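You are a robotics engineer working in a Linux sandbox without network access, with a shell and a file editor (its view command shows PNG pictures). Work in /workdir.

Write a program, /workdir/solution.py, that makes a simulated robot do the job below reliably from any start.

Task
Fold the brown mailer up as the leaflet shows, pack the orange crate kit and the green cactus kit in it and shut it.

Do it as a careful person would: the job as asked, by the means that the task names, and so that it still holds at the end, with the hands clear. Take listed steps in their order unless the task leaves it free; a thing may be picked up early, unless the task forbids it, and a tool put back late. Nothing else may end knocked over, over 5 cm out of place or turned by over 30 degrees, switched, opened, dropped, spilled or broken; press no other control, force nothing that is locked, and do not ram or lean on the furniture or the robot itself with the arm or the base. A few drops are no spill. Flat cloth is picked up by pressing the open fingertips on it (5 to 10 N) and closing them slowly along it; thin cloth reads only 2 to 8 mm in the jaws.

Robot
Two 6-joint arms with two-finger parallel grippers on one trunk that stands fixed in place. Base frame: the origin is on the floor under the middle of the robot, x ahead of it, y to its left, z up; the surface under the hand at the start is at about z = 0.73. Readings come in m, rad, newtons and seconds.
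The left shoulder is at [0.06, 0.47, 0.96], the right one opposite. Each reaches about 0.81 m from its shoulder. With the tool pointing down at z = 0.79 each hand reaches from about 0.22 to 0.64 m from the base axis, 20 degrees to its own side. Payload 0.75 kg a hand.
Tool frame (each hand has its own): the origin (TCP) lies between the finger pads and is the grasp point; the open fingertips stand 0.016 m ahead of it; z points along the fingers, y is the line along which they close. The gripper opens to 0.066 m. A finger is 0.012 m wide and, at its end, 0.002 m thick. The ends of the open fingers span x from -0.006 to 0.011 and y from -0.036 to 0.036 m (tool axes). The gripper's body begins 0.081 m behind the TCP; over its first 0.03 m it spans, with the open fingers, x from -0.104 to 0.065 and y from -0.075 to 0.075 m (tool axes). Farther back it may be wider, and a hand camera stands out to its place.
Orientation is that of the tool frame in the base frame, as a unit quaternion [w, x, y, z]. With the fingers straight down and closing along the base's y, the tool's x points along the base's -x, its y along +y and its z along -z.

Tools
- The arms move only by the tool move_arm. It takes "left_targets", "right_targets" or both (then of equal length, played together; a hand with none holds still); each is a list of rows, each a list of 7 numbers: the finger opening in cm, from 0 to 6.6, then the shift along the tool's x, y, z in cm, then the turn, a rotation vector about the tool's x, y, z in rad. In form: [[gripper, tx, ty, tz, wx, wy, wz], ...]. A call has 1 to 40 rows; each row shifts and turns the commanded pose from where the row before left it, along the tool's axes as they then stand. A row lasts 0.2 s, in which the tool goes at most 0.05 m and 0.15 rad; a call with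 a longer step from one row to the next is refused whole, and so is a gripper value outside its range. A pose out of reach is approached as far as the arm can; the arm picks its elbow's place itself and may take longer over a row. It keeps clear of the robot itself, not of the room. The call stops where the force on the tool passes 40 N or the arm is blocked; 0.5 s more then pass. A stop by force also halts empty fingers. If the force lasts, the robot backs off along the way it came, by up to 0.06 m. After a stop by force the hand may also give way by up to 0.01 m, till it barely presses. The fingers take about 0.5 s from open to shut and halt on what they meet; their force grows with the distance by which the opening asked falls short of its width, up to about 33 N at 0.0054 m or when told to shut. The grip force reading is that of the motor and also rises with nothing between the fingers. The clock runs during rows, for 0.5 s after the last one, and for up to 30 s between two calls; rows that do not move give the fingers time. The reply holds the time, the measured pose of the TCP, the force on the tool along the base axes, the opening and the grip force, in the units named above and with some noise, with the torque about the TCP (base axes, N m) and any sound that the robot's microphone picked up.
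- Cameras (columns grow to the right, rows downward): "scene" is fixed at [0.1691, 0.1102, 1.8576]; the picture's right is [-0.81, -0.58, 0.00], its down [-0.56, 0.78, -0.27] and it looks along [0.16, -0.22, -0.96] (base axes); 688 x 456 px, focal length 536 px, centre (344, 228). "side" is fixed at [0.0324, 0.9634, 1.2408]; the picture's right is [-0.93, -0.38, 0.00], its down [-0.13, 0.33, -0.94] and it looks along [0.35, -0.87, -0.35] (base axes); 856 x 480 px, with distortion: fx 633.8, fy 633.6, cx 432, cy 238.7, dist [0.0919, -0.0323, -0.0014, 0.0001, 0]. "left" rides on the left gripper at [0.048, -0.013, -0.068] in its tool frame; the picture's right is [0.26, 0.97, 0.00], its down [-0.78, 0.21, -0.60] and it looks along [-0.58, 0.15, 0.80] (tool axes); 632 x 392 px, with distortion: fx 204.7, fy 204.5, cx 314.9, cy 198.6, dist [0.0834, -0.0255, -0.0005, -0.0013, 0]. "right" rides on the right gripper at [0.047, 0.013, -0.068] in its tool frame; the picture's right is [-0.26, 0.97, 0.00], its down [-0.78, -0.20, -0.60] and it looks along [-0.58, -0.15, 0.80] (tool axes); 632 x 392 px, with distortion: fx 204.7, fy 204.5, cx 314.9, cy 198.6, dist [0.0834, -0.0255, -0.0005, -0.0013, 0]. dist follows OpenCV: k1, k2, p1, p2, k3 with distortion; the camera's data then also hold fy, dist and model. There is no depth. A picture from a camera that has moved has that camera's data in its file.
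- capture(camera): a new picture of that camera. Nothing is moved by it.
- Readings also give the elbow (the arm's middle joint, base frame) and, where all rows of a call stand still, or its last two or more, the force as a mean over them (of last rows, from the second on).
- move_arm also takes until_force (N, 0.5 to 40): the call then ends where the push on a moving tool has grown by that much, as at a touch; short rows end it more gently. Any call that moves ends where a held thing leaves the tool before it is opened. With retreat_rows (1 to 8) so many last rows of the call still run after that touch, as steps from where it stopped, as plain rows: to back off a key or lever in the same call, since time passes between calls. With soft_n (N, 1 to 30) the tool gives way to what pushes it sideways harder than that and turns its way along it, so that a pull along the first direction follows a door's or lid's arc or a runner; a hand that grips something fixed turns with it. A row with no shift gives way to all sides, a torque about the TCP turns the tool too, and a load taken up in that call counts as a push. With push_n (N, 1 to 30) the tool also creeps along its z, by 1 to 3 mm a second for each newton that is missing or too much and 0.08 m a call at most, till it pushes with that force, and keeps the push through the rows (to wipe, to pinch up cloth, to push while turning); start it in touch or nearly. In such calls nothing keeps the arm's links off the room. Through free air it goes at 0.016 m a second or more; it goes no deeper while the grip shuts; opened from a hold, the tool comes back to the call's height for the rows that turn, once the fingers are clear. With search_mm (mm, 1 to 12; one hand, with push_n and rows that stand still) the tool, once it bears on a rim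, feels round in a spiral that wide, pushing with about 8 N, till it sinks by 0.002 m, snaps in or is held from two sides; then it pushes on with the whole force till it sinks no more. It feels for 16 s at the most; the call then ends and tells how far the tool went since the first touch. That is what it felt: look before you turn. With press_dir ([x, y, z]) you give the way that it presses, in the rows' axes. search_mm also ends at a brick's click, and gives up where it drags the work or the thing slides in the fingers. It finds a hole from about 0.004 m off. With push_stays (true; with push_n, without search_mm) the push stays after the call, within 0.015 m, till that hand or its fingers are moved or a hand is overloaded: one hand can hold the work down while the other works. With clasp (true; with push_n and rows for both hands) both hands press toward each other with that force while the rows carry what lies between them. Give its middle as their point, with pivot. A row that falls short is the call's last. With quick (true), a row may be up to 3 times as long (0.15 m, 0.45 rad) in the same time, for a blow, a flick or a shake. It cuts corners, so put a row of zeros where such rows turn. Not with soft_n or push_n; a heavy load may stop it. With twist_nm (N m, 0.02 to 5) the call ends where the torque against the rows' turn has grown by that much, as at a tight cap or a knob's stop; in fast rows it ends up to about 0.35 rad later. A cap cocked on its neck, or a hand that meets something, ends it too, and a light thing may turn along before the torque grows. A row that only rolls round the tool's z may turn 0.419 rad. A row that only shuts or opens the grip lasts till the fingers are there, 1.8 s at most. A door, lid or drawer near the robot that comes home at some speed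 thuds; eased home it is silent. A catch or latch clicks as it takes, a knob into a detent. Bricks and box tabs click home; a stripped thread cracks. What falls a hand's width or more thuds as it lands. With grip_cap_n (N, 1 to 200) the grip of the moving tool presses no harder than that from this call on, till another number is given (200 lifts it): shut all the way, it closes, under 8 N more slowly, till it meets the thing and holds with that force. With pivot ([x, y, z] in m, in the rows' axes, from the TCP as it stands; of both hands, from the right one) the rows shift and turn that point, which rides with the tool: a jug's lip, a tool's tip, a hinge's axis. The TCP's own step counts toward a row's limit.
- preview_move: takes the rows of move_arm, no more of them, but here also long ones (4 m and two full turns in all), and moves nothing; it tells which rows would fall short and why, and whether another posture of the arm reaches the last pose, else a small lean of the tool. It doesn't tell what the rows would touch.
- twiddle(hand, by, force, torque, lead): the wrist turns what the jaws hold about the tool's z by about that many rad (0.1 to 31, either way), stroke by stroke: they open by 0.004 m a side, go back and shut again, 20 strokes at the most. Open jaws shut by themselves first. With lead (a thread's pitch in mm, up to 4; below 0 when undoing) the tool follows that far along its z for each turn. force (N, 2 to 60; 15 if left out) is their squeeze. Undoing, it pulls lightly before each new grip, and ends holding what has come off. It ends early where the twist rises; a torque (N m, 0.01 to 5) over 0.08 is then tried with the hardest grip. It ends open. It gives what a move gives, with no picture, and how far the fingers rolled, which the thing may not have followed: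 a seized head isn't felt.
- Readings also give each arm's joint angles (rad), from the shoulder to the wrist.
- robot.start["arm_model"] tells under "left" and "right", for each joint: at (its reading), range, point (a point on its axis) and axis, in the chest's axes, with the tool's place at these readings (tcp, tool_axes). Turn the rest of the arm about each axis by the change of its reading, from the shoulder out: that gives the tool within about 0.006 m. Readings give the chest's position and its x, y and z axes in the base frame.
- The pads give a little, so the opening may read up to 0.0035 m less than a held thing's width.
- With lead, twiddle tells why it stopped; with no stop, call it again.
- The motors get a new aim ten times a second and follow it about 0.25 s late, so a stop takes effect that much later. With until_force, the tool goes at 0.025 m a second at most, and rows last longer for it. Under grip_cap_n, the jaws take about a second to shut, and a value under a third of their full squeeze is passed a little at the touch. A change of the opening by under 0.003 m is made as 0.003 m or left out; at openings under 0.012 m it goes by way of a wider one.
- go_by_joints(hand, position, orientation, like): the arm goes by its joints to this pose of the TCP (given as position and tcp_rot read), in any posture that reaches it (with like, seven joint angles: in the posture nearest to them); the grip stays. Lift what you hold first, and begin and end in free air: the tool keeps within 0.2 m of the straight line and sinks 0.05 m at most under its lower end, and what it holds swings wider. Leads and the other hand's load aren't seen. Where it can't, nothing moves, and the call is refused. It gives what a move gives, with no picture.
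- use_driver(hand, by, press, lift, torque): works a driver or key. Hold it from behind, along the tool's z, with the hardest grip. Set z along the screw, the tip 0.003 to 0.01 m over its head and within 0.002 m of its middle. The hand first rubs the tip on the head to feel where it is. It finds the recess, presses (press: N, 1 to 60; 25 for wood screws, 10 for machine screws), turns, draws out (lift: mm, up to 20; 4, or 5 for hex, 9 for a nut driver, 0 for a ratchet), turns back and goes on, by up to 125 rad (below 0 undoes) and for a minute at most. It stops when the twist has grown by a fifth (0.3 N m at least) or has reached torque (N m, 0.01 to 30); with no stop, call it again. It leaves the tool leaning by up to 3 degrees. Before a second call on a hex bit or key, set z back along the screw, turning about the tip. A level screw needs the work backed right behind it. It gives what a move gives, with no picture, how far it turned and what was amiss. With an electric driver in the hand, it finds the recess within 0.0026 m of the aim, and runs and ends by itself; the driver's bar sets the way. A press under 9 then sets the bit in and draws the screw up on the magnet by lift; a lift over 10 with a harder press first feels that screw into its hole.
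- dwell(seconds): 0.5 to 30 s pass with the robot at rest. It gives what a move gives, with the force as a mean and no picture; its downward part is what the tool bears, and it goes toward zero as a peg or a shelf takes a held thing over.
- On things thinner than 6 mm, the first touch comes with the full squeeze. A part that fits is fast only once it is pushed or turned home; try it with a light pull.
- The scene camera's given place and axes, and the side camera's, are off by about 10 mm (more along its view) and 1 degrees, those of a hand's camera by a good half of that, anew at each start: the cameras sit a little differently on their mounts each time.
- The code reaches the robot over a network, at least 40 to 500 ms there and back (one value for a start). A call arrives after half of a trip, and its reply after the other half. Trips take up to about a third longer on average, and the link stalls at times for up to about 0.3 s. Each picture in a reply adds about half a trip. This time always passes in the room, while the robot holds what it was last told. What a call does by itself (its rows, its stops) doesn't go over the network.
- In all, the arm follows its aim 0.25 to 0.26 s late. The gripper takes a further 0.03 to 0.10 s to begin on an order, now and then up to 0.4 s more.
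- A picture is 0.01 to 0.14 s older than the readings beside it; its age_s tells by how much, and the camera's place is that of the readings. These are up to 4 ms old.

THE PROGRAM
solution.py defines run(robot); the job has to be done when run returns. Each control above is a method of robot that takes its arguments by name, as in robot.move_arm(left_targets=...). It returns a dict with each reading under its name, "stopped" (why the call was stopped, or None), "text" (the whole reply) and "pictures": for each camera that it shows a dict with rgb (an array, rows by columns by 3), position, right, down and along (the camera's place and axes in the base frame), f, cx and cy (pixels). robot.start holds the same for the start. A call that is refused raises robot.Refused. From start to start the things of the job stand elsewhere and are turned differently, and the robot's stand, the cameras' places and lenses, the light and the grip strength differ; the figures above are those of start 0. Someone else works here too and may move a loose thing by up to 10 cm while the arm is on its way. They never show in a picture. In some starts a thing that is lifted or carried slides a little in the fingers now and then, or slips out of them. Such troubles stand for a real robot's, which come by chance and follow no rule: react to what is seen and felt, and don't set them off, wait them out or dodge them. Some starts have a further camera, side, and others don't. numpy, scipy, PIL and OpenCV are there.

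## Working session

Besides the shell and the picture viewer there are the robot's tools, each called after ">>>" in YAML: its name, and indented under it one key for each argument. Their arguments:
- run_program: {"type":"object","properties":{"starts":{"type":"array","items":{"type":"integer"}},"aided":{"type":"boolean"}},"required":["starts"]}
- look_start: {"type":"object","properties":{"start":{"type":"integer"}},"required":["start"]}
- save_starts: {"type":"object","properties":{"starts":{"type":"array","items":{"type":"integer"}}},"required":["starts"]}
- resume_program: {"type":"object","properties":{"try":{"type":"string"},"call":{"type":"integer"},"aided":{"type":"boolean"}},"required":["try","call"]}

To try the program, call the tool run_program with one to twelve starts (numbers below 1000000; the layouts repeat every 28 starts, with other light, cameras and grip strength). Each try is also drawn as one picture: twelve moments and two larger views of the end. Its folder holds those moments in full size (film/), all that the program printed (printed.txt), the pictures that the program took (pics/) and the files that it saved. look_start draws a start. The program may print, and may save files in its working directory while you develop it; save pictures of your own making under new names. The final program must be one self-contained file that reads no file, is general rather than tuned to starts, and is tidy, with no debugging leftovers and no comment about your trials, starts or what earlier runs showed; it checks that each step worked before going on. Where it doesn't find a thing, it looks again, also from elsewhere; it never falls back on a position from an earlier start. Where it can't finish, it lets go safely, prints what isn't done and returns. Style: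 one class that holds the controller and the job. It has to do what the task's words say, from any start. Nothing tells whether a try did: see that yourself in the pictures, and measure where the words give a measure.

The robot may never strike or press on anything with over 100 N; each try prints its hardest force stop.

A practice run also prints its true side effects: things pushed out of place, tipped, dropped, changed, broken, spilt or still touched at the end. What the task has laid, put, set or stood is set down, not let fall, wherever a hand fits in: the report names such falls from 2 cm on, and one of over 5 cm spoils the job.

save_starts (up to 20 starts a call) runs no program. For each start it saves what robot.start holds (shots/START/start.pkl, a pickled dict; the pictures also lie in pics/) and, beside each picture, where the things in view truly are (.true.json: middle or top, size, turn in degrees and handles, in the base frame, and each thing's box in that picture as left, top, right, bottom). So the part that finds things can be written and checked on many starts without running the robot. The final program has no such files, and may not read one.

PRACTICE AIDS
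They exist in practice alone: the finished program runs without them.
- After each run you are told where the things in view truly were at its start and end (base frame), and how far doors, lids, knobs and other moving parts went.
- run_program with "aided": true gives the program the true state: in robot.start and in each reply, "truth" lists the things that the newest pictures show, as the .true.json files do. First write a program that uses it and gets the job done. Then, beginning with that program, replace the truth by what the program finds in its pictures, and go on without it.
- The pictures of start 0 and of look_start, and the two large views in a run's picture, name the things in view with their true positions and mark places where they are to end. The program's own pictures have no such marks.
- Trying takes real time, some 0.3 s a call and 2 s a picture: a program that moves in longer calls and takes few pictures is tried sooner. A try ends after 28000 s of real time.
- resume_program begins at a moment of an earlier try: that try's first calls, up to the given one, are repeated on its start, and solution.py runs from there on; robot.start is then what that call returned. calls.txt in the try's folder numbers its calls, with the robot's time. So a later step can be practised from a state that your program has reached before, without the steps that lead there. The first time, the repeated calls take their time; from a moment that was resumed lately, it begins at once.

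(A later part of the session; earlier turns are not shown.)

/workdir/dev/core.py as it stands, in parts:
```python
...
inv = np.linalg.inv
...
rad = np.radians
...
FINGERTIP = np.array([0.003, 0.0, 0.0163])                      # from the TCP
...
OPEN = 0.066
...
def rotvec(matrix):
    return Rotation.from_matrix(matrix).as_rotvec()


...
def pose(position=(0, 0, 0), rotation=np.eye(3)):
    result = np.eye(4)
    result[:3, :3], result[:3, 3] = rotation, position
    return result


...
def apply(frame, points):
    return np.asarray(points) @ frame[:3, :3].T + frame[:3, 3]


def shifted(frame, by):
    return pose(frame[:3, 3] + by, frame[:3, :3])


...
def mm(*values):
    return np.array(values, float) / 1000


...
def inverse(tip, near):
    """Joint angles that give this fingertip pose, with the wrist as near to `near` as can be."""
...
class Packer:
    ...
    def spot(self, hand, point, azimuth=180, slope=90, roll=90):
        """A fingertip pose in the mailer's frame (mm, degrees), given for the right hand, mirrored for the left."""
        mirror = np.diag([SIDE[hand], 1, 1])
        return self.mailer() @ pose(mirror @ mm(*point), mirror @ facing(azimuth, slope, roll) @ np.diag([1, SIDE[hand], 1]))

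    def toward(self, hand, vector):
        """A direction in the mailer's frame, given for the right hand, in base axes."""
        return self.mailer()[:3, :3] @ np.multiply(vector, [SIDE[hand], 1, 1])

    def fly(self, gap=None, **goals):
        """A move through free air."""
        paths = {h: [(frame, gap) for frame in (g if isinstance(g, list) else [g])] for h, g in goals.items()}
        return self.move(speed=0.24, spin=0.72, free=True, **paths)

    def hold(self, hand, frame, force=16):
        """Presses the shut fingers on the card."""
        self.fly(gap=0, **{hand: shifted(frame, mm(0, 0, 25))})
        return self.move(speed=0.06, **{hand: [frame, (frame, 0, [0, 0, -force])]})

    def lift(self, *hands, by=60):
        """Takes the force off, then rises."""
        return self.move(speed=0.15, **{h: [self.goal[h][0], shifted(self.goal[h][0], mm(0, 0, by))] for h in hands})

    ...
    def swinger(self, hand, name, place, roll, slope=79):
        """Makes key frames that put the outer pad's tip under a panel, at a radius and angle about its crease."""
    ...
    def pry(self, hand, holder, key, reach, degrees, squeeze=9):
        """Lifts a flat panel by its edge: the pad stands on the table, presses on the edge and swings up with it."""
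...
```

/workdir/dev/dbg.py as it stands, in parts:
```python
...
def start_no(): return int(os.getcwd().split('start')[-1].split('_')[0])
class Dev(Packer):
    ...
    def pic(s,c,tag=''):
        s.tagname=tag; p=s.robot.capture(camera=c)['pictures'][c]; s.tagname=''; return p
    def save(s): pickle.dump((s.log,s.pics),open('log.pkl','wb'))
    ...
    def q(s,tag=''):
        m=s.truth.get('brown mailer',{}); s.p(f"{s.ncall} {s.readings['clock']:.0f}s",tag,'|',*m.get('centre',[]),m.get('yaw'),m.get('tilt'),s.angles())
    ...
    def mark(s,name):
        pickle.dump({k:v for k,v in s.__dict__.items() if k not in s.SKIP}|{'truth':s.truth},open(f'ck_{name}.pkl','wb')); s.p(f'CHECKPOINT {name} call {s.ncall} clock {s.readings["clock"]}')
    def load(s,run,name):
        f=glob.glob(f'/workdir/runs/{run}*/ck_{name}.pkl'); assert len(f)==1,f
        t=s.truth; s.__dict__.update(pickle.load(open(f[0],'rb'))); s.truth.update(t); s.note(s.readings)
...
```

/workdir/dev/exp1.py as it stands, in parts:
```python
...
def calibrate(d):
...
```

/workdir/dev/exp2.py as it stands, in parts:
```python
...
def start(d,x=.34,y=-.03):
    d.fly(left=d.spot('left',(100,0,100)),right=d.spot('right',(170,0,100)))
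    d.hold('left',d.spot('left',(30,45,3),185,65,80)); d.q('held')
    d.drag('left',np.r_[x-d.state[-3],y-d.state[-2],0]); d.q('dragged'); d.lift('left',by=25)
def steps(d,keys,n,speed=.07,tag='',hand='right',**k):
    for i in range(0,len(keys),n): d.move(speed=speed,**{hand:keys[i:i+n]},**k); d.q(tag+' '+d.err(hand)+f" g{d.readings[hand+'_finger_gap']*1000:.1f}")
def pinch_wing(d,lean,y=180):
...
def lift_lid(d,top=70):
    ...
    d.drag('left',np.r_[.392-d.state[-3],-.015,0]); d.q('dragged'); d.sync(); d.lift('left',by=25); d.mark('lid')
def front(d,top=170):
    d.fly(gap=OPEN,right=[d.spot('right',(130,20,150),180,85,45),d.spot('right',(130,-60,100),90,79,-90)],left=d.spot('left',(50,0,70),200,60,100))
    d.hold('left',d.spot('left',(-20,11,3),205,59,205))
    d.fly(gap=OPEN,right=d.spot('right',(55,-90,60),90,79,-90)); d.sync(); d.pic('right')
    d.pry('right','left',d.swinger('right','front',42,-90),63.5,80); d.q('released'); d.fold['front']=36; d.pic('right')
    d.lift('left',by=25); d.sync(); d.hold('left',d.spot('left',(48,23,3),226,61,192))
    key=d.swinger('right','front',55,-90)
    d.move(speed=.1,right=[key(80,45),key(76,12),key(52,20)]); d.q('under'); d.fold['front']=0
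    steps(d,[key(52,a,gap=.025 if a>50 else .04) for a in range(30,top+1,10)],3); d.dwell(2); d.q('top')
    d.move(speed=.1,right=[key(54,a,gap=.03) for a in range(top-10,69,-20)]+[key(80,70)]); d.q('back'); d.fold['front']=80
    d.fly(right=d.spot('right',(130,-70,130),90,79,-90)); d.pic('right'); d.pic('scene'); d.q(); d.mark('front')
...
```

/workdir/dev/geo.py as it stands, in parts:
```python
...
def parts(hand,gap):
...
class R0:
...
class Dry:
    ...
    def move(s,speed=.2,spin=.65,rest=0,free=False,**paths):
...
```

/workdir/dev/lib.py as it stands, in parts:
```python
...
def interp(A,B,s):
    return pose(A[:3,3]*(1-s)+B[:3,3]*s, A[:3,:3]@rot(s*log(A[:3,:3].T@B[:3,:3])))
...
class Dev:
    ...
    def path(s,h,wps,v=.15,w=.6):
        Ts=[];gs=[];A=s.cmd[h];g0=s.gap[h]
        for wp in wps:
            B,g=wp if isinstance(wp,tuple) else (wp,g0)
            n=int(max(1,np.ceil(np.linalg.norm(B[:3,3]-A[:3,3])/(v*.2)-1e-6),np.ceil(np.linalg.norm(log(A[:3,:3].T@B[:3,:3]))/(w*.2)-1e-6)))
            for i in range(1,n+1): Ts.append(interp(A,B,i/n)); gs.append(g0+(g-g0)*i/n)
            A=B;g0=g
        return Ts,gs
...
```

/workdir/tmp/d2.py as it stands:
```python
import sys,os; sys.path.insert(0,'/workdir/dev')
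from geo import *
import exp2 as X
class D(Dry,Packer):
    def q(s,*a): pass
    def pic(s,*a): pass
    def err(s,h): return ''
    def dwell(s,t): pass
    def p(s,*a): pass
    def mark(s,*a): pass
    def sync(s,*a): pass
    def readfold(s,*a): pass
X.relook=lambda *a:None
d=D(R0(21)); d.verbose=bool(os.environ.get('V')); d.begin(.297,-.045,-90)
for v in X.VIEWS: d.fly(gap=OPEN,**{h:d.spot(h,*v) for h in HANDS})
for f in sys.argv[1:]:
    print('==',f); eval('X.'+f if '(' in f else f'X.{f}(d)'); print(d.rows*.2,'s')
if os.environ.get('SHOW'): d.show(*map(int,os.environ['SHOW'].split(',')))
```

```bash
cd /workdir && python3 - <<'E'
s=open('dev/exp2.py').read()
a=s.index('def front')
s=s[:a]+'''def pry_front(d):
    d.fly(gap=OPEN,right=[d.spot('right',(130,20,150),180,85,45),d.spot('right',(130,-60,100),90,79,-90)],left=d.spot('left',(50,0,70),200,60,100))
    d.hold('left',d.spot('left',(-20,11,3),205,59,205))
    d.fly(gap=OPEN,right=d.spot('right',(55,-90,60),90,79,-90)); d.sync(); d.pic('right')
    d.pry('right','left',d.swinger('right','front',42,-90),63.5,80); d.q('released'); d.fold['front']=36; d.pic('right'); d.mark('pried')
def front(d,holder,top=170):
    d.lift('left',by=40); d.sync(); d.hold('left',d.spot('left',*holder))
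    key=d.swinger('right','front',55,-90)
    if d.fold['back']>50: d.fly(gap=OPEN,right=[d.spot('right',(130,-30,150),180,85,45),d.spot('right',(100,-80,100),90,79,-90)])
    d.move(speed=.1,right=[key(80,45),key(76,12),key(52,20)]); d.q('under'); d.fold['front']=0
    steps(d,[key(52,a,gap=.025 if a>50 else .04) for a in range(30,top+1,10)],3); d.dwell(2); d.q('top')
    d.move(speed=.1,right=[key(54,a,gap=.03) for a in range(top-10,69,-20)]+[key(80,70)]); d.q('back'); d.fold['front']=80
    d.fly(right=d.spot('right',(130,-70,130),90,79,-90)); d.pic('right'); d.pic('scene'); d.q(); d.mark('front')
def back(d,top=165,pitch=80):
    d.fly(gap=OPEN,right=d.spot('right',(160,-30,150),180,85,45))
    d.lift('left',by=75); d.sync(); d.fly(left=[d.spot('left',(62,-20,80),105,85,86),d.spot('left',(62,-22,30),105,85,86)]); d.hold('left',d.spot('left',(62,-27,3),105,65,86))
    d.fly(gap=OPEN,right=d.spot('right',(125,100,150),180,85,90)); d.pic('right'); d.readfold('back','lid'); d.q()
    wk=pinch_wing(d,9,172); b=d.fold['back']
    steps(d,[wk(a,np.interp(a,[b,80,top],[b,65,pitch])) for a in np.linspace(b,top,13)[1:]],3); d.dwell(2); d.q('top'); d.pic('scene')
    steps(d,[wk(a,np.interp(a,[82,top],[50,pitch])) for a in np.linspace(top,82,8)[1:]],4)
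    d.move(right=wk(82,50,.03),rest=2); d.q('opened')
    d.fold.update({'back':80,'lid':-35,'right wing':45})
    d.move(right=[wk(82,50,.05,75)]); d.q('left it'); d.pic('scene'); d.pic('right'); d.mark('back')
def A(d): start(d); lift_lid(d); pry_front(d); front(d,((48,23,3),226,61,192)); back(d)
def B(d): start(d); lift_lid(d); pry_front(d); back(d); front(d,((68,32,3),161,58,100))
'''
open('dev/exp2.py','w').write(s)
E
python3 tmp/d2.py A;python3 tmp/d2.py B
cat > solution.py <<'E'
import sys; sys.path.insert(0,'/workdir/dev')
from dbg import *
import exp2 as X
def run(robot):
    d=Dev(robot)
    try:
        X.calibrate(d); d.mark('cal')
        [0,X.A,X.B][start_no()//28](d)
    finally: d.save()
E
```

```text
== A
20 lift_lid:22>pinch_wing:13 r 6 r.f-/rw=2
21 lift_lid:22>pinch_wing:15 r 7 r.f+/rw=-1 r.f-/rw=-1
25 lift_lid:24>steps:8 r 8 r.f+/rw=-1 r.f-/rw=-1
30 lift_lid:27>drag:581 l 5 l.f+/back=-1 l.f-/back=-1 l.rail/lw=5
44 A:51>front:37 r 8 r.f+/front=1
49 front:38>steps:8 r 3 HANDS 19 
55 hold:569>fly:565 l 3 l.f+/front=-1
56 back:43>hold:570 l 5 l.f+/front=-1 l.f+/lfe=-0 l.f-/front=3
59 back:45>pinch_wing:15 r 7 r.f+/rw=-1 r.f-/rw=-1
60 back:46>steps:8 r 6 r.f+/rw=-1 r.f-/rw=-1
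114.80000000000001 s
== B
20 lift_lid:22>pinch_wing:13 r 6 r.f-/rw=2
21 lift_lid:22>pinch_wing:15 r 7 r.f+/rw=-1 r.f-/rw=-1
25 lift_lid:24>steps:8 r 8 r.f+/rw=-1 r.f-/rw=-1
30 lift_lid:27>drag:581 l 5 l.f+/back=-1 l.f-/back=-1 l.rail/lw=5
48 back:45>pinch_wing:15 r 7 r.f+/rw=-1 r.f-/rw=-1
49 back:46>steps:8 r 6 r.f+/rw=-1 r.f-/rw=-1
61 B:52>front:37 r 8 r.f+/front=1
66 front:38>steps:8 r 3 HANDS 17 
67 B:52>front:39 r 7 HANDS 19 
118.4 s
```

>>> run_program:
  starts: [49,77]
  aided: true

```text
start 49: the program ran to its end; ended at 148 s after 98 calls; force stops 1, the hardest at 40 N; side effects: none; picture: runs/017_start49/film.png
truly, at the start (base frame, m): brown mailer middle [0.297, -0.045, 0.731], turned -93.0 degrees; orange crate kit middle [0.491, 0.193, 0.738], turned -96.0 degrees; brown mailer inside top [0.301, -0.046, 0.733], turned -93.0 degrees; green cactus kit middle [0.346, 0.296, 0.739], turned -103.0 degrees; pink-potted cactus middle [0.43, 0.365, 0.753], turned -81.0 degrees; blue-potted cactus middle [0.49, 0.365, 0.745], turned -63.0 degrees; yellow-potted cactus middle [0.49, 0.425, 0.747], turned -72.0 degrees; red-potted cactus middle [0.43, 0.425, 0.745], turned -90.0 degrees; white-potted cactus middle [0.55, 0.365, 0.749], turned -45.0 degrees; black-potted cactus middle [0.55, 0.425, 0.753], turned -54.0 degrees; bare slate base middle [0.487, 0.55, 0.738], turned -90.0 degrees; brown mailer front wall middle [0.209, -0.04, 0.731], turned to 0.0 degrees (shut 90.0, open 0.0); brown mailer right outer wall middle [0.29, -0.165, 0.731], turned to -0.0 degrees (shut 90.0, open 0.0); brown mailer back wall middle [0.385, -0.051, 0.731], turned to -0.0 degrees (shut 90.0, open 0.0); brown mailer right front ear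 middle [0.204, -0.15, 0.731], turned to -0.0 degrees (shut 90.0, open 0.0); brown mailer right wall top middle [0.288, -0.2, 0.731], turned to 0.0 degrees (shut 90.0, open 0.0)
truly, at the end (base frame, m): brown mailer middle [0.402, -0.042, 0.731], turned -90.0 degrees; orange crate kit middle [0.497, 0.192, 0.738], turned -89.0 degrees; brown mailer inside top [0.406, -0.042, 0.733], turned -90.0 degrees; green cactus kit middle [0.346, 0.296, 0.739], turned -103.0 degrees; brown mailer left outer wall middle [0.402, 0.078, 0.732], turned to 0.4 degrees (shut 90.0, open 0.0); brown mailer left front ear middle [0.315, 0.068, 0.733], turned to 1.3 degrees (shut 90.0, open 0.0); brown mailer front wall middle [0.315, -0.042, 0.732], turned to 1.2 degrees (shut 90.0, open 0.0); brown mailer left wall top middle [0.401, 0.113, 0.732], turned to 0.0 degrees (shut 90.0, open 0.0); brown mailer right lid wing middle [0.521, -0.132, 0.828], turned to 52.7 degrees (shut 90.0, open 0.0); brown mailer left back ear middle [0.482, 0.069, 0.75], turned to 0.1 degrees (shut 90.0, open 0.0); brown mailer left inner wall middle [0.401, 0.147, 0.732], turned to -0.0 degrees (shut 90.0, open 0.0); brown mailer back wall middle [0.484, -0.041, 0.751], turned to 38.6 degrees (shut 90.0, open 0.0); brown mailer right back ear middle [0.483, -0.151, 0.75], turned to 0.2 degrees (shut 90.0, open 0.0); brown mailer lid middle [0.536, -0.041, 0.818], turned to 20.8 degrees (shut 90.0, open 0.0); brown mailer right outer wall middle [0.403, -0.162, 0.732], turned to 0.1 degrees (shut 90.0, open 0.0); brown mailer tuck flap middle [0.578, -0.04, 0.89], turned to 1.0 degrees (shut 90.0, open 0.0)
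truly, parts that move: brown mailer front wall turns from 90 (shut) to 0 (open) degrees: 0 at the start, 0 to 7.4 on the way, 1.2 at the end; brown mailer right outer wall turns from 90 (shut) to 0 (open) degrees: -0 at the start, -0 to 0.4 on the way, 0.1 at the end; brown mailer back wall turns from 90 (shut) to 0 (open) degrees: -0 at the start, -0.1 to 78.9 on the way, 38.6 at the end; brown mailer right front ear turns from 90 (shut) to 0 (open) degrees: -0 at the start, -0 to 0.6 on the way, 0.5 at the end; brown mailer right wall top turns from 90 (shut) to 0 (open) degrees: 0 at the start, -0.2 to 0 on the way, -0.1 at the end; brown mailer left outer wall turns from 90 (shut) to 0 (open) degrees: -0 at the start, -0 to 2 on the way, 0.4 at the end; brown mailer left wall top turns from 90 (shut) to 0 (open) degrees: 0 at the start, 0 to 0.1 on the way, 0 at the end; brown mailer right inner wall turns from 90 (shut) to 0 (open) degrees: 0 at the start, -0.2 to 0 on the way, -0.2 at the end

start 77: the program ran to its end; ended at 151 s after 99 calls; force stops 0; side effects: mailer is still touched; picture: runs/017_start77/film.png
truly, at the start (base frame, m): brown mailer middle [0.297, -0.045, 0.731], turned -93.0 degrees; orange crate kit middle [0.491, 0.193, 0.738], turned -96.0 degrees; brown mailer inside top [0.301, -0.046, 0.733], turned -93.0 degrees; green cactus kit middle [0.346, 0.296, 0.739], turned -103.0 degrees; brown mailer front wall middle [0.209, -0.04, 0.731], turned to 0.0 degrees (shut 90.0, open 0.0); brown mailer back wall middle [0.385, -0.051, 0.731], turned to -0.0 degrees (shut 90.0, open 0.0); brown mailer left outer wall middle [0.304, 0.074, 0.731], turned to -0.0 degrees (shut 90.0, open 0.0); brown mailer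 right outer wall middle [0.29, -0.165, 0.731], turned to -0.0 degrees (shut 90.0, open 0.0); brown mailer left front ear middle [0.217, 0.07, 0.731], turned to -0.0 degrees (shut 90.0, open 0.0); brown mailer right front ear middle [0.204, -0.15, 0.731], turned to -0.0 degrees (shut 90.0, open 0.0); brown mailer left inner wall middle [0.308, 0.143, 0.731], turned to 0.0 degrees (shut 90.0, open 0.0); brown mailer left back ear middle [0.39, 0.059, 0.731], turned to 0.0 degrees (shut 90.0, open 0.0); brown mailer right back ear middle [0.377, -0.16, 0.731], turned to 0.0 degrees (shut 90.0, open 0.0); brown mailer left wall top middle [0.306, 0.109, 0.731], turned to 0.0 degrees (shut 90.0, open 0.0); brown mailer right wall top middle [0.288, -0.2, 0.731], turned to 0.0 degrees (shut 90.0, open 0.0); brown mailer lid middle [0.471, -0.056, 0.731], turned to -0.0 degrees (shut 90.0, open 0.0)
truly, at the end (base frame, m): brown mailer middle [0.423, -0.044, 0.731], turned -89.0 degrees; orange crate kit middle [0.506, 0.193, 0.738], turned -80.0 degrees; brown mailer inside top [0.427, -0.044, 0.733], turned -89.0 degrees; green cactus kit middle [0.346, 0.296, 0.739], turned -103.0 degrees; brown mailer left outer wall middle [0.42, 0.076, 0.732], turned to 0.7 degrees (shut 90.0, open 0.0); brown mailer left back ear middle [0.499, 0.068, 0.752], turned to 0.2 degrees (shut 90.0, open 0.0); brown mailer left wall top middle [0.419, 0.111, 0.732], turned to 0.0 degrees (shut 90.0, open 0.0); brown mailer back wall middle [0.503, -0.042, 0.753], turned to 42.6 degrees (shut 90.0, open 0.0); brown mailer left inner wall middle [0.418, 0.145, 0.733], turned to 0.0 degrees (shut 90.0, open 0.0); brown mailer left front ear middle [0.333, 0.064, 0.733], turned to 1.3 degrees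 (shut 90.0, open 0.0); brown mailer left lid wing middle [0.548, 0.06, 0.824], turned to 0.2 degrees (shut 90.0, open 0.0); brown mailer front wall middle [0.335, -0.046, 0.732], turned to 1.2 degrees (shut 90.0, open 0.0); brown mailer right front ear middle [0.339, -0.156, 0.732], turned to 0.4 degrees (shut 90.0, open 0.0); brown mailer lid middle [0.55, -0.041, 0.823], turned to 21.1 degrees (shut 90.0, open 0.0); brown mailer right outer wall middle [0.426, -0.164, 0.732], turned to 0.1 degrees (shut 90.0, open 0.0); brown mailer right wall top middle [0.427, -0.199, 0.732], turned to -0.1 degrees (shut 90.0, open 0.0)
truly, parts that move: brown mailer front wall turns from 90 (shut) to 0 (open) degrees: 0 at the start, 0 to 2.2 on the way, 1.2 at the end; brown mailer back wall turns from 90 (shut) to 0 (open) degrees: -0 at the start, -0.1 to 86.5 on the way, 42.6 at the end; brown mailer left outer wall turns from 90 (shut) to 0 (open) degrees: -0 at the start, -0 to 1.7 on the way, 0.7 at the end; brown mailer right outer wall turns from 90 (shut) to 0 (open) degrees: -0 at the start, -0 to 0.5 on the way, 0.1 at the end; brown mailer left front ear turns from 90 (shut) to 0 (open) degrees: -0 at the start, -0 to 1.3 on the way, 1.3 at the end; brown mailer right front ear turns from 90 (shut) to 0 (open) degrees: -0 at the start, -0 to 0.5 on the way, 0.4 at the end; brown mailer left inner wall turns from 90 (shut) to 0 (open) degrees: 0 at the start, 0 to 0 on the way, 0 at the end; brown mailer left back ear turns from 90 (shut) to 0 (open) degrees: 0 at the start, 0 to 0.2 on the way, 0.2 at the end
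```

```bash
cd /workdir; for s in 49 77; do echo == $s; cat runs/017_start$s/log.txt | cut -c1-200; done
```

```text
== 49
calib [64.  79.3 63.7 78.  54.2 69.7 48.4 78.  58.2 74.9 63.9 79.6] [  294.9   -48.8 -1631.4]
calib [63.9 79.3 63.7 79.2 54.  70.1 48.2 78.  57.4 74.7 63.5 79.6] [  294.9   -48.1 -1632. ]
CHECKPOINT cal call 25 clock 25.3
28 36s held | 0.297 -0.045 0.731 -93.0 0 
29 38s dragged | 0.338 -0.026 0.731 -95.0 0 
relook 0.66 [337.5 -28.5 -95.1]
34 44s  | 0.338 -0.026 0.732 -95.0 0 
37 49s pressed | 0.339 -0.026 0.732 -95.0 0 
      l e[4.2 4.  1.8] r[ 0.6  0.  -0.1] F[ 2.8 12.3 20.2] | r e[0.6 2.1 1.9] r[-0.2 -0.1  0.4] F[-17.  -25.2  10. ]
38 52s pried | 0.339 -0.026 0.732 -95.0 0 rlw=75
      l e[3.9 3.5 2.2] r[ 0.4  0.3 -0. ] F[ 0.   1.9 17.8] | r e[ 0.7 -3.3 -3.6] r[-0.5  0.7 -0.1] F[-10.9 -11.3  10.4]
39 54s released | 0.339 -0.026 0.732 -95.0 0 rlw=37
40 56s under | 0.339 -0.026 0.732 -95.0 0 rlw=37
41 58s pinched g1.8 f33.6 | 0.339 -0.026 0.732 -95.0 0 rlw=90
45 67s  r e[ 2.8 -6.9 -4.2] r[ 0.1  0.5 -1. ] F[ 9.6  6.5 -6.6] g1.8 | 0.336 -0.028 0.731 -97.0 0 bw=28 lid=6 rlw=89
46 69s  r e[ 5.6 -6.5 -0.6] r[ 0.2  0.2 -1.1] F[2.  0.7 2.2] g1.8 | 0.336 -0.028 0.731 -97.0 0 bw=55 lid=6 rlw=89
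47 71s  r e[ 2.7 -3.9  0.5] r[ 0.  -0.1 -0.6] F[ -7.  -10.7   3. ] g1.8 | 0.338 -0.028 0.731 -96.0 0 bw=23 lid=4 rlw=90
48 72s opened | 0.338 -0.028 0.731 -96.0 0 bw=23 lid=2 rlw=74
49 74s left it | 0.338 -0.028 0.731 -96.0 0 bw=21 lid=1 rlw=52
51 76s dragged | 0.395 -0.04 0.731 -95.0 0 bw=20 rlw=51
CHECKPOINT lid call 52 clock 77.1
   TEXT left hand out of reach, approached as far as the arm can: row 5 (row 5: joint 2 at its end (1 is at the shoulder); short by 0.018 m and 0.035 rad)
60 91s pressed | 0.404 -0.042 0.731 -93.0 0 bw=22 low=1 lid=1
      l e[-11.4  -2.1   0.1] r[ 0.7  0.3 -1.4] F[ 4.1  7.8 14.5] | r e[ 9.1 -3.1  1.7] r[ 0.2  0.4 -1.5] F[-15.6  -7.    3. ]
   TEXT right hand out of reach, approached as far as the arm can: row 3 (row 3: the arm would meet the other arm; short by 0.005 m and 0.0 rad)
61 92s pried | 0.404 -0.042 0.731 -93.0 0 bw=23 fw=7 low=1 lid=1
      l e[0. 0. 0.] r[0. 0. 0.] F[ 1.7 10.6 13.5] | r e[0. 0. 0.] r[0. 0. 0.] F[-8.2 11.  -7.1]
   TEXT right hand out of reach, approached as far as the arm can: row 1 (row 1: the arm would meet the other arm; short by 0.045 m and 0.017 rad)
62 94s released | 0.406 -0.045 0.731 -93.0 0 bw=23 lid=1
CHECKPOINT pried call 63 clock 93.5
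   TEXT left hand out of reach, approached as far as the arm can: row 1 (row 1: joint 2 at its end (1 is at the shoulder); short by 0.008 m and 0.017 rad)
67 100s under | 0.397 -0.045 0.731 -93.0 0 bw=21
68 101s  r e[-1.3  5.8  7.2] r[ 0.5 -0.6  0. ] F[-1.   0.3 -5.9] g39.5 | 0.397 -0.045 0.731 -93.0 0 bw=21
69 103s  r e[-0.6  4.9  8.7] r[ 0.9 -0.6  0. ] F[-5.8 -7.2  2.5] g25.5 | 0.397 -0.045 0.731 -93.0 0 bw=21
70 104s  r e[0.2 4.4 8.3] r[ 0.9 -0.5 -0. ] F[-6.2 -7.2  2.3] g25.5 | 0.397 -0.045 0.731 -93.0 0 bw=21
71 105s  r e[1.3 7.3 9.4] r[ 1.1 -0.6  0.3] F[-6.4 -7.2  2.9] g25.5 | 0.397 -0.045 0.731 -93.0 0 bw=21
72 106s  r e[-0.7  8.   9. ] r[ 1.1 -0.4  0.2] F[-5.4 -7.3  3.8] g25.5 | 0.397 -0.045 0.731 -93.0 0 bw=21
73 109s top | 0.397 -0.045 0.731 -93.0 0 bw=21
74 111s back | 0.397 -0.045 0.731 -93.0 0 bw=21
77 112s  | 0.397 -0.045 0.731 -93.0 0 bw=21
CHECKPOINT front call 77 clock 112.4
84 124s  | 0.397 -0.045 0.731 -93.0 0 bw=21 rlw=51
85 126s under | 0.397 -0.045 0.731 -93.0 0 bw=21 rlw=51
86 129s pinched g2.0 f32.8 | 0.399 -0.044 0.731 -92.0 0 bw=16 lid=5 rlw=90 tf=4
87 131s  r e[ 1.3 -1.5  0.2] r[ 0.5  0.6 -0.5] F[10.9  8.9 -5.2] g1.8 | 0.397 -0.046 0.731 -93.0 0 bw=46 lid=2 rlw=89 tf=1
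88 133s  r e[ 5.8 -9.3  1.3] r[ 0.2  0.1 -1.5] F[ 8.   6.7 -5.9] g1.8 | 0.391 -0.048 0.732 -97.0 0 bw=67 lid=1 rlw=88 tf=1
89 135s  r e[ 15.3 -11.8  13.7] r[ 0.4 -1.6 -2.3] F[ 4.9 -3.1  8.1] g2.0 | 0.388 -0.05 0.731 -99.0 0 bw=79 low=1 lid=3 rlw=87 tf=1
90 137s  r e[12.  -7.5 13.8] r[ 0.5 -1.7 -2.1] F[-0.3 -8.6 11.3] g2.2 | 0.388 -0.05 0.731 -99.0 0 bw=78 low=1 lid=44 rlw=89 tf=1
91 140s top | 0.388 -0.05 0.731 -99.0 0 bw=78 low=1 lid=44 rlw=89 tf=1
93 142s  r e[-3.7  1.9 -4.9] r[-0.2  0.6  0.1] F[ -0.9   0.4 -11.6] g2.0 | 0.397 -0.046 0.735 -93.0 2 bw=73 fw=1 lfe=2 low=2 lid=29 rlw=90 tf=1
94 144s  r e[-12.2   9.6  -3. ] r[0.3 0.4 1.4] F[-9.6 -7.7 -2.5] g2.0 | 0.404 -0.042 0.735 -89.0 2 bw=57 fw=2 lfe=2 low=2 lid=25 rlw=92 tf=1
   STOPPED stopped in row 1 (left hand): the force on the tool passed its limit at 40 N (the readings are from after the 
95 146s opened | 0.402 -0.042 0.731 -90.0 0 bw=39 fw=1 lfe=1 lid=21 rlw=53 tf=1
96 148s left it | 0.402 -0.042 0.731 -90.0 0 bw=39 fw=1 lfe=1 lid=21 rlw=53 tf=1
CHECKPOINT back call 98 clock 147.6
== 77
calib [48.3 72.5 33.8 39.2 43.8 51.5 46.1 55.9 43.  58.7 58.1 60.5] [  294.9   -47.1 -1634.2]
calib [48.4 72.4 34.1 39.3 43.8 51.5 46.1 56.  43.9 58.9 58.2 60.5] [  295.1   -47.3 -1634.6]
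CHECKPOINT cal call 25 clock 23.9
28 35s held | 0.297 -0.045 0.731 -93.0 0 
29 37s dragged | 0.338 -0.03 0.731 -95.0 0 
relook 0.47 [336.5 -32.3 -94.9]
34 42s  | 0.338 -0.03 0.732 -95.0 0 
37 47s pressed | 0.338 -0.03 0.732 -95.0 0 
      l e[2.  0.9 1.5] r[0.1 0.3 0.2] F[ 5.   7.7 18.1] | r e[-0.9  2.5  2.3] r[-0.1  0.   0.2] F[ -6.  -18.7  11.4]
38 50s pried | 0.338 -0.03 0.732 -95.0 0 rlw=75
      l e[1.8 1.  1.9] r[-0.1  0.7  0.2] F[-2.5  3.9 20.3] | r e[-1.  -3.3 -3.4] r[-0.4  1.   0. ] F[-11.1 -10.9  10. ]
39 52s released | 0.338 -0.03 0.732 -95.0 0 rlw=36
40 54s under | 0.338 -0.03 0.732 -95.0 0 rlw=37
41 56s pinched g2.0 f23.9 | 0.338 -0.03 0.732 -95.0 0 rlw=91
45 65s  r e[ 4.9 -6.3 -4.4] r[-0.2  0.6 -1. ] F[ 9.9  7.8 -6.4] g2.0 | 0.337 -0.032 0.731 -96.0 0 bw=26 lid=6 rlw=89
46 67s  r e[ 4.2 -5.8  1.5] r[ 0.2  0.1 -1.2] F[2.3 0.6 3.3] g2.0 | 0.337 -0.032 0.731 -97.0 0 bw=57 lid=3 rlw=89
47 69s  r e[ 3.3 -5.   0.1] r[ 0.   0.1 -0.7] F[-7.3 -9.6  3.5] g2.0 | 0.338 -0.032 0.731 -96.0 0 bw=21 lid=4 rlw=90
48 70s opened | 0.338 -0.033 0.731 -96.0 0 bw=22 lid=2 rlw=75
49 71s left it | 0.338 -0.033 0.731 -96.0 0 bw=21 rlw=52
51 73s dragged | 0.4 -0.044 0.731 -94.0 0 bw=22 rlw=51
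CHECKPOINT lid call 52 clock 74.6
   TEXT left hand out of reach, approached as far as the arm can: row 3 (row 3: joint 2 at its end (1 is at the shoulder); short by 0.009 m and 0.0 rad)
60 88s pressed | 0.417 -0.045 0.731 -91.0 0 bw=26 lid=1
      l e[-29.7 -13.1  -4.6] r[ 0.7  0.7 -3.4] F[ 9.9 -0.8  0.9] | r e[18.7 -7.2  3. ] r[ 0.6 -0.4 -2.3] F[-8.9 -0.8  2.4]
61 91s pried | 0.419 -0.045 0.732 -90.0 0 bw=26 lid=1
      l e[-18.6  -9.3  -2.2] r[ 0.   0.4 -2.2] F[-8.4  9.9  1.6] | r e[  0.4  -8.7 -11.7] r[-1.2  0.8 -1.4] F[-5.7 -7.1  2.2]
62 93s released | 0.419 -0.045 0.732 -90.0 0 bw=26 lid=1
CHECKPOINT pried call 63 clock 92.8
70 103s  | 0.419 -0.045 0.731 -90.0 0 bw=26 lid=1 rlw=51
71 105s under | 0.419 -0.045 0.731 -90.0 0 bw=26 lid=1 rlw=51
72 108s pinched g2.0 f24.6 | 0.419 -0.045 0.731 -90.0 0 bw=23 lid=4 rlw=89 tf=4
73 110s  r e[ 0.2 -4.9 -9. ] r[ 0.2  0.7 -0.7] F[11.3  7.8 -5. ] g2.0 | 0.417 -0.047 0.732 -92.0 0 bw=51 lid=1 rlw=89 tf=1
74 112s  r e[  5.9 -13.8  -6.9] r[-0.3  0.3 -2.3] F[ 9.7  5.4 -8.2] g2.0 | 0.41 -0.051 0.732 -96.0 0 bw=70 lid=-1 rlw=86 tf=1
75 114s  r e[ 13.4 -13.2   6.1] r[-0.  -1.7 -3. ] F[ 4.7 -3.2 10. ] g2.0 | 0.408 -0.051 0.731 -98.0 0 bw=83 lid=3 rlw=86 tf=1
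76 116s  r e[ 9.7 -8.1  6.5] r[ 0.2 -1.7 -2.2] F[ 2.2 -2.8  9.4] g2.4 | 0.408 -0.051 0.731 -98.0 0 bw=86 lid=44 rlw=88 tf=1
77 118s top | 0.408 -0.051 0.731 -98.0 0 bw=86 lid=44 rlw=88 tf=1
79 121s  r e[ -4.1  -2.2 -14.2] r[-0.3  1.1 -0.6] F[ -0.7  -0.2 -10.8] g2.0 | 0.417 -0.047 0.733 -92.0 1 bw=76 fw=1 lfe=1 low=1 lid=30 rlw=88 tf=1
80 123s  r e[-14.    4.  -11.8] r[-0.4  1.3  0.2] F[-11.   -7.   -2.2] g2.0 | 0.423 -0.044 0.734 -89.0 2 bw=59 fw=2 lfe=1 low=2 lid=26 rlw=90 tf=1
81 125s opened | 0.423 -0.044 0.731 -89.0 0 bw=60 fw=1 lfe=1 low=1 lid=24 rlw=74 tf=1
82 126s left it | 0.423 -0.044 0.731 -89.0 0 bw=43 fw=1 lfe=1 low=1 lid=21 rlw=52 tf=1
CHECKPOINT back call 84 clock 126.4
89 138s under | 0.423 -0.044 0.731 -89.0 0 bw=43 fw=1 lfe=1 low=1 lid=21
90 139s  r e[-2.8 -0.3 -0.3] r[ 0.   0.2 -0.5] F[-0.9  0.3 -4.7] g40.5 | 0.423 -0.044 0.731 -89.0 0 bw=43 fw=1 lfe=1 low=1 lid=21
91 140s  r e[-2.4 -1.6 -0.4] r[ 0.   0.2 -0.4] F[-5.5 -7.3  2.5] g25.5 | 0.423 -0.044 0.731 -89.0 0 bw=43 fw=1 lfe=1 low=1 lid=21
92 142s  r e[-1.9 -1.6 -1.5] r[-0.2  0.2 -0.6] F[-6.4 -7.2  2.5] g25.5 | 0.423 -0.044 0.731 -89.0 0 bw=43 fw=1 lfe=1 low=1
93 143s  r e[ 0.4  1.  -1.3] r[ 0.4  0.2 -0.3] F[-6.9 -7.6  1.8] g25.5 | 0.423 -0.044 0.731 -89.0 0 bw=43 fw=1 lfe=1 low=1
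94 144s  r e[-0.7  2.9 -2.3] r[ 0.5  0.3 -0.3] F[-7.3 -6.9  2.8] g25.5 | 0.423 -0.044 0.731 -89.0 0 bw=43 fw=1 lfe=1 low=1
95 147s top | 0.423 -0.044 0.731 -89.0 0 bw=43 fw=1 lfe=1 low=1
96 149s back | 0.423 -0.044 0.731 -89.0 0 bw=43 fw=1 lfe=1 low=1 lid=21
99 150s  | 0.423 -0.044 0.731 -89.0 0 bw=43 fw=1 lfe=1 low=1 lid=21
CHECKPOINT front call 99 clock 150.1
```

```bash
cd /workdir
cat > solution.py <<'E'
import sys; sys.path.insert(0,'/workdir/dev')
from dbg import *
def rows(d,h,poses,gap):
    out=[];cur=d.aim[h]
    for T in poses:
        T=T@pose(-FINGERTIP); s=inv(cur)@T; out.append(np.r_[gap*100,s[:3,3]*100,rotvec(s[:3,:3])].tolist()); cur=T
    return out
def run(robot):
    d=Dev(robot); d.state[-3:]=.36,-.02,rad(-90); rng=np.random.default_rng(1); res=[]
    for i in range(110):
        U=rng.uniform
        if i<80:
            L=d.spot('left',(U(0,40),U(-30,30),3),U(120,210),U(45,90),U(-30,200)); az=rng.choice([90,180,180]); sl=U(70,90) if az==90 else U(40,90)
            R=d.spot('right',(0,0,U(3,60)),az,sl,rng.choice([-90,90]) if az==90 else U(-30,200)); a=U(-1.3,.5); u=d.toward('right',[np.cos(a),np.sin(a),0])
            P=[shifted(R,u*s) for s in np.r_[.27,np.arange(.23,0.03,-.006)]]
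            if az==90 or True: P=[T for T in P]
            Ls=[shifted(L,mm(0,60,60))]+[L]*(len(P)-1)
            k=dict(left_targets=rows(d,'left',Ls,0),right_targets=rows(d,'right',P,.066))
        else:
            R=d.spot('right',(U(0,80),0,U(0,60)),90,U(50,90),rng.choice([-90,0,90])); P=[shifted(R,mm(s,0,0)) for s in np.arange(20,-170,-5)]; Ls=None
            k=dict(right_targets=rows(d,'right',P,.066))
        try: t=robot.preview_move(**k)['text']
        except robot.Refused as e: t='REF '+str(e)
        res.append((Ls,P,t))
    pickle.dump(res,open('prev.pkl','wb'))
E
```

```text
(no output)
```

>>> run_program:
  starts: [21]

```text
start 21: the program ran to its end; ended at 10 s after 110 calls; force stops 0; side effects: none; picture: runs/018_start21/film.png
truly, at the start (base frame, m): brown mailer middle [0.297, -0.045, 0.731], turned -93.0 degrees; orange crate kit middle [0.491, 0.193, 0.738], turned -96.0 degrees; brown mailer inside top [0.301, -0.045, 0.733], turned -93.0 degrees; green cactus kit middle [0.346, 0.296, 0.739], turned -103.0 degrees; brown mailer back wall middle [0.385, -0.051, 0.731], turned to -0.0 degrees (shut 90.0, open 0.0); brown mailer left back ear middle [0.39, 0.059, 0.731], turned to 0.0 degrees (shut 90.0, open 0.0); brown mailer lid middle [0.471, -0.056, 0.731], turned to -0.0 degrees (shut 90.0, open 0.0); brown mailer left outer wall middle [0.304, 0.075, 0.731], turned to -0.0 degrees (shut 90.0, open 0.0); brown mailer right back ear middle [0.377, -0.16, 0.731], turned to 0.0 degrees (shut 90.0, open 0.0); brown mailer right outer wall middle [0.29, -0.165, 0.731], turned to -0.0 degrees (shut 90.0, open 0.0); brown mailer front wall middle [0.209, -0.04, 0.731], turned to 0.0 degrees (shut 90.0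, open 0.0); brown mailer left lid wing middle [0.477, 0.044, 0.731], turned to 0.0 degrees (shut 90.0, open 0.0); brown mailer left wall top middle [0.306, 0.109, 0.731], turned to 0.0 degrees (shut 90.0, open 0.0); brown mailer right lid wing middle [0.465, -0.156, 0.731], turned to 0.0 degrees (shut 90.0, open 0.0); brown mailer left front ear middle [0.217, 0.07, 0.731], turned to -0.0 degrees (shut 90.0, open 0.0); brown mailer right wall top middle [0.288, -0.2, 0.731], turned to 0.0 degrees (shut 90.0, open 0.0)
truly, at the end (base frame, m): brown mailer middle [0.297, -0.045, 0.731], turned -93.0 degrees; orange crate kit middle [0.491, 0.193, 0.738], turned -96.0 degrees; brown mailer inside top [0.301, -0.045, 0.733], turned -93.0 degrees; green cactus kit middle [0.346, 0.296, 0.739], turned -103.0 degrees; brown mailer back wall middle [0.385, -0.051, 0.731], turned to -0.0 degrees (shut 90.0, open 0.0); brown mailer left back ear middle [0.39, 0.059, 0.731], turned to 0.0 degrees (shut 90.0, open 0.0); brown mailer lid middle [0.471, -0.056, 0.731], turned to -0.0 degrees (shut 90.0, open 0.0); brown mailer left outer wall middle [0.304, 0.075, 0.731], turned to -0.0 degrees (shut 90.0, open 0.0); brown mailer right back ear middle [0.377, -0.16, 0.731], turned to 0.0 degrees (shut 90.0, open 0.0); brown mailer right outer wall middle [0.29, -0.165, 0.731], turned to -0.0 degrees (shut 90.0, open 0.0); brown mailer front wall middle [0.209, -0.04, 0.731], turned to 0.0 degrees (shut 90.0, open 0.0); brown mailer left lid wing middle [0.477, 0.044, 0.731], turned to 0.0 degrees (shut 90.0, open 0.0); brown mailer left wall top middle [0.306, 0.109, 0.731], turned to 0.0 degrees (shut 90.0, open 0.0); brown mailer right lid wing middle [0.465, -0.156, 0.731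], turned to 0.0 degrees (shut 90.0, open 0.0); brown mailer left front ear middle [0.217, 0.07, 0.731], turned to -0.0 degrees (shut 90.0, open 0.0); brown mailer right wall top middle [0.288, -0.2, 0.731], turned to 0.0 degrees (shut 90.0, open 0.0)
truly, parts that move: brown mailer back wall turns from 90 (shut) to 0 (open) degrees: -0 at the start, -0 to -0 on the way, -0 at the end; brown mailer left back ear turns from 90 (shut) to 0 (open) degrees: 0 at the start, 0 to 0 on the way, 0 at the end; brown mailer lid turns from 90 (shut) to 0 (open) degrees: -0 at the start, -0 to -0 on the way, -0 at the end; brown mailer left outer wall turns from 90 (shut) to 0 (open) degrees: -0 at the start, -0 to -0 on the way, -0 at the end; brown mailer right back ear turns from 90 (shut) to 0 (open) degrees: 0 at the start, 0 to 0 on the way, 0 at the end; brown mailer right outer wall turns from 90 (shut) to 0 (open) degrees: -0 at the start, -0 to -0 on the way, -0 at the end; brown mailer front wall turns from 90 (shut) to 0 (open) degrees: 0 at the start, 0 to 0 on the way, 0 at the end; brown mailer left lid wing turns from 90 (shut) to 0 (open) degrees: 0 at the start, 0 to 0 on the way, 0 at the end
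```

```bash
cd /workdir && python3 - <<'E'
import pickle
r=pickle.load(open('runs/018_start21/prev.pkl','rb'))
for i in (0,1,2,80,81): print(i,r[i][2][:600],'\n')
E
```

```text
0 right hand would fall short: row 1, 2, 3, 4, 5, 6, 7, 8, 9, 10, 11, 12, 13, 14, 15, 31, 32, 33, 34, 35 (row 1: the arm would meet the robot's body; short by 0.11 m and 0.07 rad; another posture of the arm reaches the last pose) 

1 right hand would fall short: row 1, 2, 3, 4, 5, 6, 7, 8, 9, 10, 11, 12, 13, 14, 15, 16, 17, 18, 19, 20, 21, 22, 23, 24, 25, 26, 27, 28 (row 1: the arm would meet the robot's body; short by 0.091 m and 0.192 rad; another posture of the arm reaches the last pose) 

2 left hand would fall short: row 1, 2, 3, 4, 5, 6, 7, 8, 9, 10, 11, 12, 13, 14, 15, 16, 17, 18, 19, 20, 21, 22, 23, 24, 25, 26, 27, 28, 29, 30, 31, 32, 33, 34, 35 (row 1: joint 6 at its end (1 is at the shoulder); short by 0.019 m and 0.157 rad; another posture of the arm reaches the last pose)
right hand would fall short: row 1, 2, 3, 4, 5, 6, 7, 8, 9, 10, 11, 12, 13, 14, 15, 16, 17 (row 1: the arm would meet the robot's body; short by 0.099 m and 0.314 rad; another posture of the arm reaches the last pose) 

80 right hand would fall short: row 30, 31, 32, 33, 34, 35, 36, 37, 38 (row 30: the arm would meet the robot's body; short by 0.005 m and 0.0 rad; no clear posture reaches the last pose from here) 

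81 right hand would fall short: row 24, 25, 26, 27, 28, 29, 30, 31, 32, 33, 34, 35, 36, 37, 38 (row 24: the arm would meet the robot's body; short by 0.007 m and 0.0 rad; no clear posture reaches the last pose from here) 
```

```bash
cd /workdir; cat > tmp/pv.py <<'E'
import sys,re; sys.path.insert(0,'/workdir/dev')
from geo import *
r=pickle.load(open('runs/018_start21/prev.pkl','rb'))
def bad(t,h):
    m=re.search(h+r' hand would fall short: row ([\d, ]+)\(row \d+: ([^;]*)',t)
    return ([int(x) for x in m.group(1).split(',')],m.group(2)) if m else ([],'')
out=[]
for i,(L,P,t) in enumerate(r):
    b,why=bad(t,'right'); bl,wl=bad(t,'left')
    if L is None:
        if not b: continue
        T=P[b[0]-1]; res={}
        for k,p in parts('right',.066).items():
            W=apply(T,p); res[k]=np.hypot(np.maximum(W[:,0]-.18,0),np.maximum(W[:,2]-.835,0)).min()*1000
        k=min(res,key=res.get); W=apply(T,parts('right',.066)[k]); j=np.argmin(np.hypot(np.maximum(W[:,0]-.18,0),np.maximum(W[:,2]-.835,0)))
        out.append(f'{k}:{res[k]:.0f}@{W[j,0]*1000:.0f},{W[j,2]*1000:.0f}')
    else:
        if bl and bl[0]<3: continue
        N=len(P); al=set(b)|set(bl)
        if N not in al: first=N+1
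        else:
            first=N
            while first-1 in al: first-=1
        if first<3: continue
        T=P[first-2]; A=parts('left',0); B=parts('right',.066)
        best=min((cKDTree(apply(L[-1],a)).query(apply(T,bb))[0].min()*1000,ka,kb) for ka,a in A.items() for kb,bb in B.items())
        print(f'{best[0]:.0f}{"*" if first>N else ""} {best[1]}/{best[2]}',end=' | ')
print(); print(*out)
E
python3 tmp/pv.py
```

```text
1 rail/d405 | 2* rail/f+ | 10* body/d405 | 1 rail/f+ | 1 d405/d405 | 2* d405/d405 | 1 d405/rail | 2 cam/f+ | 2* rail/rail | 2 rail/d405 | 1 rail/d405 | 1* rail/d405 | 1 body/d405 | 3 cam/f+ | 2* cam/d405 | 2 rail/d405 | 11* cam/f+ | 1 rail/d405 | 3 cam/f- | 2* rail/cam | 8* rail/f+ | 4* d405/rail | 2* d405/f+ | 2* d405/f+ | 1* d405/cam | 2* rail/f+ | 1* d405/f+ | 2* rail/cam | 4* rail/d405 | 2 d405/d405 | 1* rail/f+ | 4* cam/cam | 2* d405/rail | 53* cam/f+ | 1* d405/d405 | 14* cam/f+ | 2* rail/cam | 29* f-/f+ | 22* rail/f+ | 4* rail/f+ | 35* cam/f- | 47* f+/f+ | 2* f+/f+ | 13* cam/f+ | 3* rail/d405 | 8* rail/d405 | 2 cam/f+ | 4 rail/d405 | 1 cam/f+ | 0 rail/d405 | 1 d405/d405 | 3* cam/f+ | 1 d405/d405 | 1* rail/cam | 7* cam/f+ | 3* rail/cam | 4* rail/cam | 3* rail/d405 | 58* f+/f- | 39* d405/f+ | 1 rail/d405 | 2 rail/d405 | 39* f-/f+ | 
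f-:0@177,817 rail:0@176,833 rail:71@249,854 f+:0@179,811 cam:0@176,831 f-:0@179,810 f+:0@179,787 rail:0@178,800 f+:0@177,808 rail:75@255,833 f+:0@179,813 f+:0@180,810 f+:0@179,805 f+:0@179,819 f+:0@178,818 cam:0@174,831 rail:0@171,828 rail:60@240,817 rail:59@239,841 cam:0@178,802 rail:64@244,797 rail:68@248,839 f-:0@177,810 f+:0@178,801 f-:0@178,814 rail:60@240,810 rail:0@178,810 rail:71@251,824 rail:61@235,861 rail:66@245,848
```

```bash
cd /workdir && python3 - <<'E'
import sys,re; sys.path.insert(0,'/workdir/dev')
from geo import *
r=pickle.load(open('runs/018_start21/prev.pkl','rb'))
class D(Dry,Packer): pass
d=D(R0(21))
for L,P,t in r[80:]:
    m=re.search(r'right hand would fall short: row ([\d, ]+)\(row \d+: ([^;]*)',t); b=int(m.group(1).split(',')[0]); T=P[b-1]
    if T[0,3]>.27: print(m.group(2),T[:3,3]*1000,T[:3,2],T[:3,0],np.round(inverse(inv(d.shoulder['right'])@T,np.array([0,0,1.5,0,1,0])),2).tolist())
E
```

```text
joint 6 at its end (1 is at the shoulder) [380.  -23.6 779.2] [ 0.5  0.  -0.9] [-0.  1. -0.] [1.13, 0.74, 1.45, -0.67, 0.82, 3.14]
the arm would meet the robot's body [275.  -56.  785.5] [ 0.6  0.  -0.8] [-0.8  0.  -0.6] [1.36, 0.59, 1.79, -0.91, 0.85, 2.02]
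the arm would meet the robot's body [300.  -92.4 731.4] [ 0.6  0.  -0.8] [-0. -1. -0.] [1.31, 0.69, 1.9, -1.17, 0.73, 0.71]
joint 6 at its end (1 is at the shoulder) [380.  -88.6 748.5] [ 0.4  0.  -0.9] [-0.  1. -0.] [1.03, 0.67, 1.71, 2.45, -0.64, -0.0]
joint 6 at its end (1 is at the shoulder) [380.  -96.1 759.2] [ 0.6  0.  -0.8] [-0.  1. -0.] [1.1, 0.64, 1.82, 2.04, -0.66, 0.43]
joint 6 at its end (1 is at the shoulder) [380.  -79.3 788.3] [ 0.6  0.  -0.8] [-0.  1. -0.] [1.13, 0.61, 1.77, -1.05, 0.73, -2.78]
the arm would meet the robot's body [280.  -54.8 747. ] [ 0.6 -0.  -0.8] [-0.8 -0.  -0.6] [1.34, 0.68, 1.77, -0.94, 0.78, 2.06]
joint 6 at its end (1 is at the shoulder) [380.  -47.3 732.3] [ 0.6  0.  -0.8] [-0.  1. -0.] [1.13, 0.8, 1.58, -0.92, 0.71, -2.88]
joint 6 at its end (1 is at the shoulder) [380.  -84.5 766.4] [ 0.5 -0.  -0.9] [-0.  1. -0.] [1.07, 0.63, 1.74, 2.31, -0.67, 0.15]
joint 6 at its end (1 is at the shoulder) [380.  -93.8 754.9] [ 0.6 -0.  -0.8] [-0.  1. -0.] [1.11, 0.66, 1.81, -1.13, 0.67, -2.68]
the arm would meet the robot's body [295.  -43.  732.5] [ 0.6  0.  -0.8] [-0. -1. -0.] [1.32, 0.76, 1.68, -0.94, 0.78, 0.47]
joint 6 at its end (1 is at the shoulder) [380.  -61.5 745.1] [ 0.5  0.  -0.9] [-0.  1. -0.] [1.08, 0.73, 1.61, -0.73, 0.69, -3.09]
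joint 6 at its end (1 is at the shoulder) [355.  -88.4 781.7] [ 0.4 -0.  -0.9] [-0.  1. -0.] [1.08, 0.56, 1.76, -0.62, 0.7, 3.11]
joint 6 at its end (1 is at the shoulder) [380.  -76.8 781.1] [ 0.6  0.  -0.8] [-0.  1. -0.] [1.1, 0.62, 1.72, -0.87, 0.71, -2.96]
```

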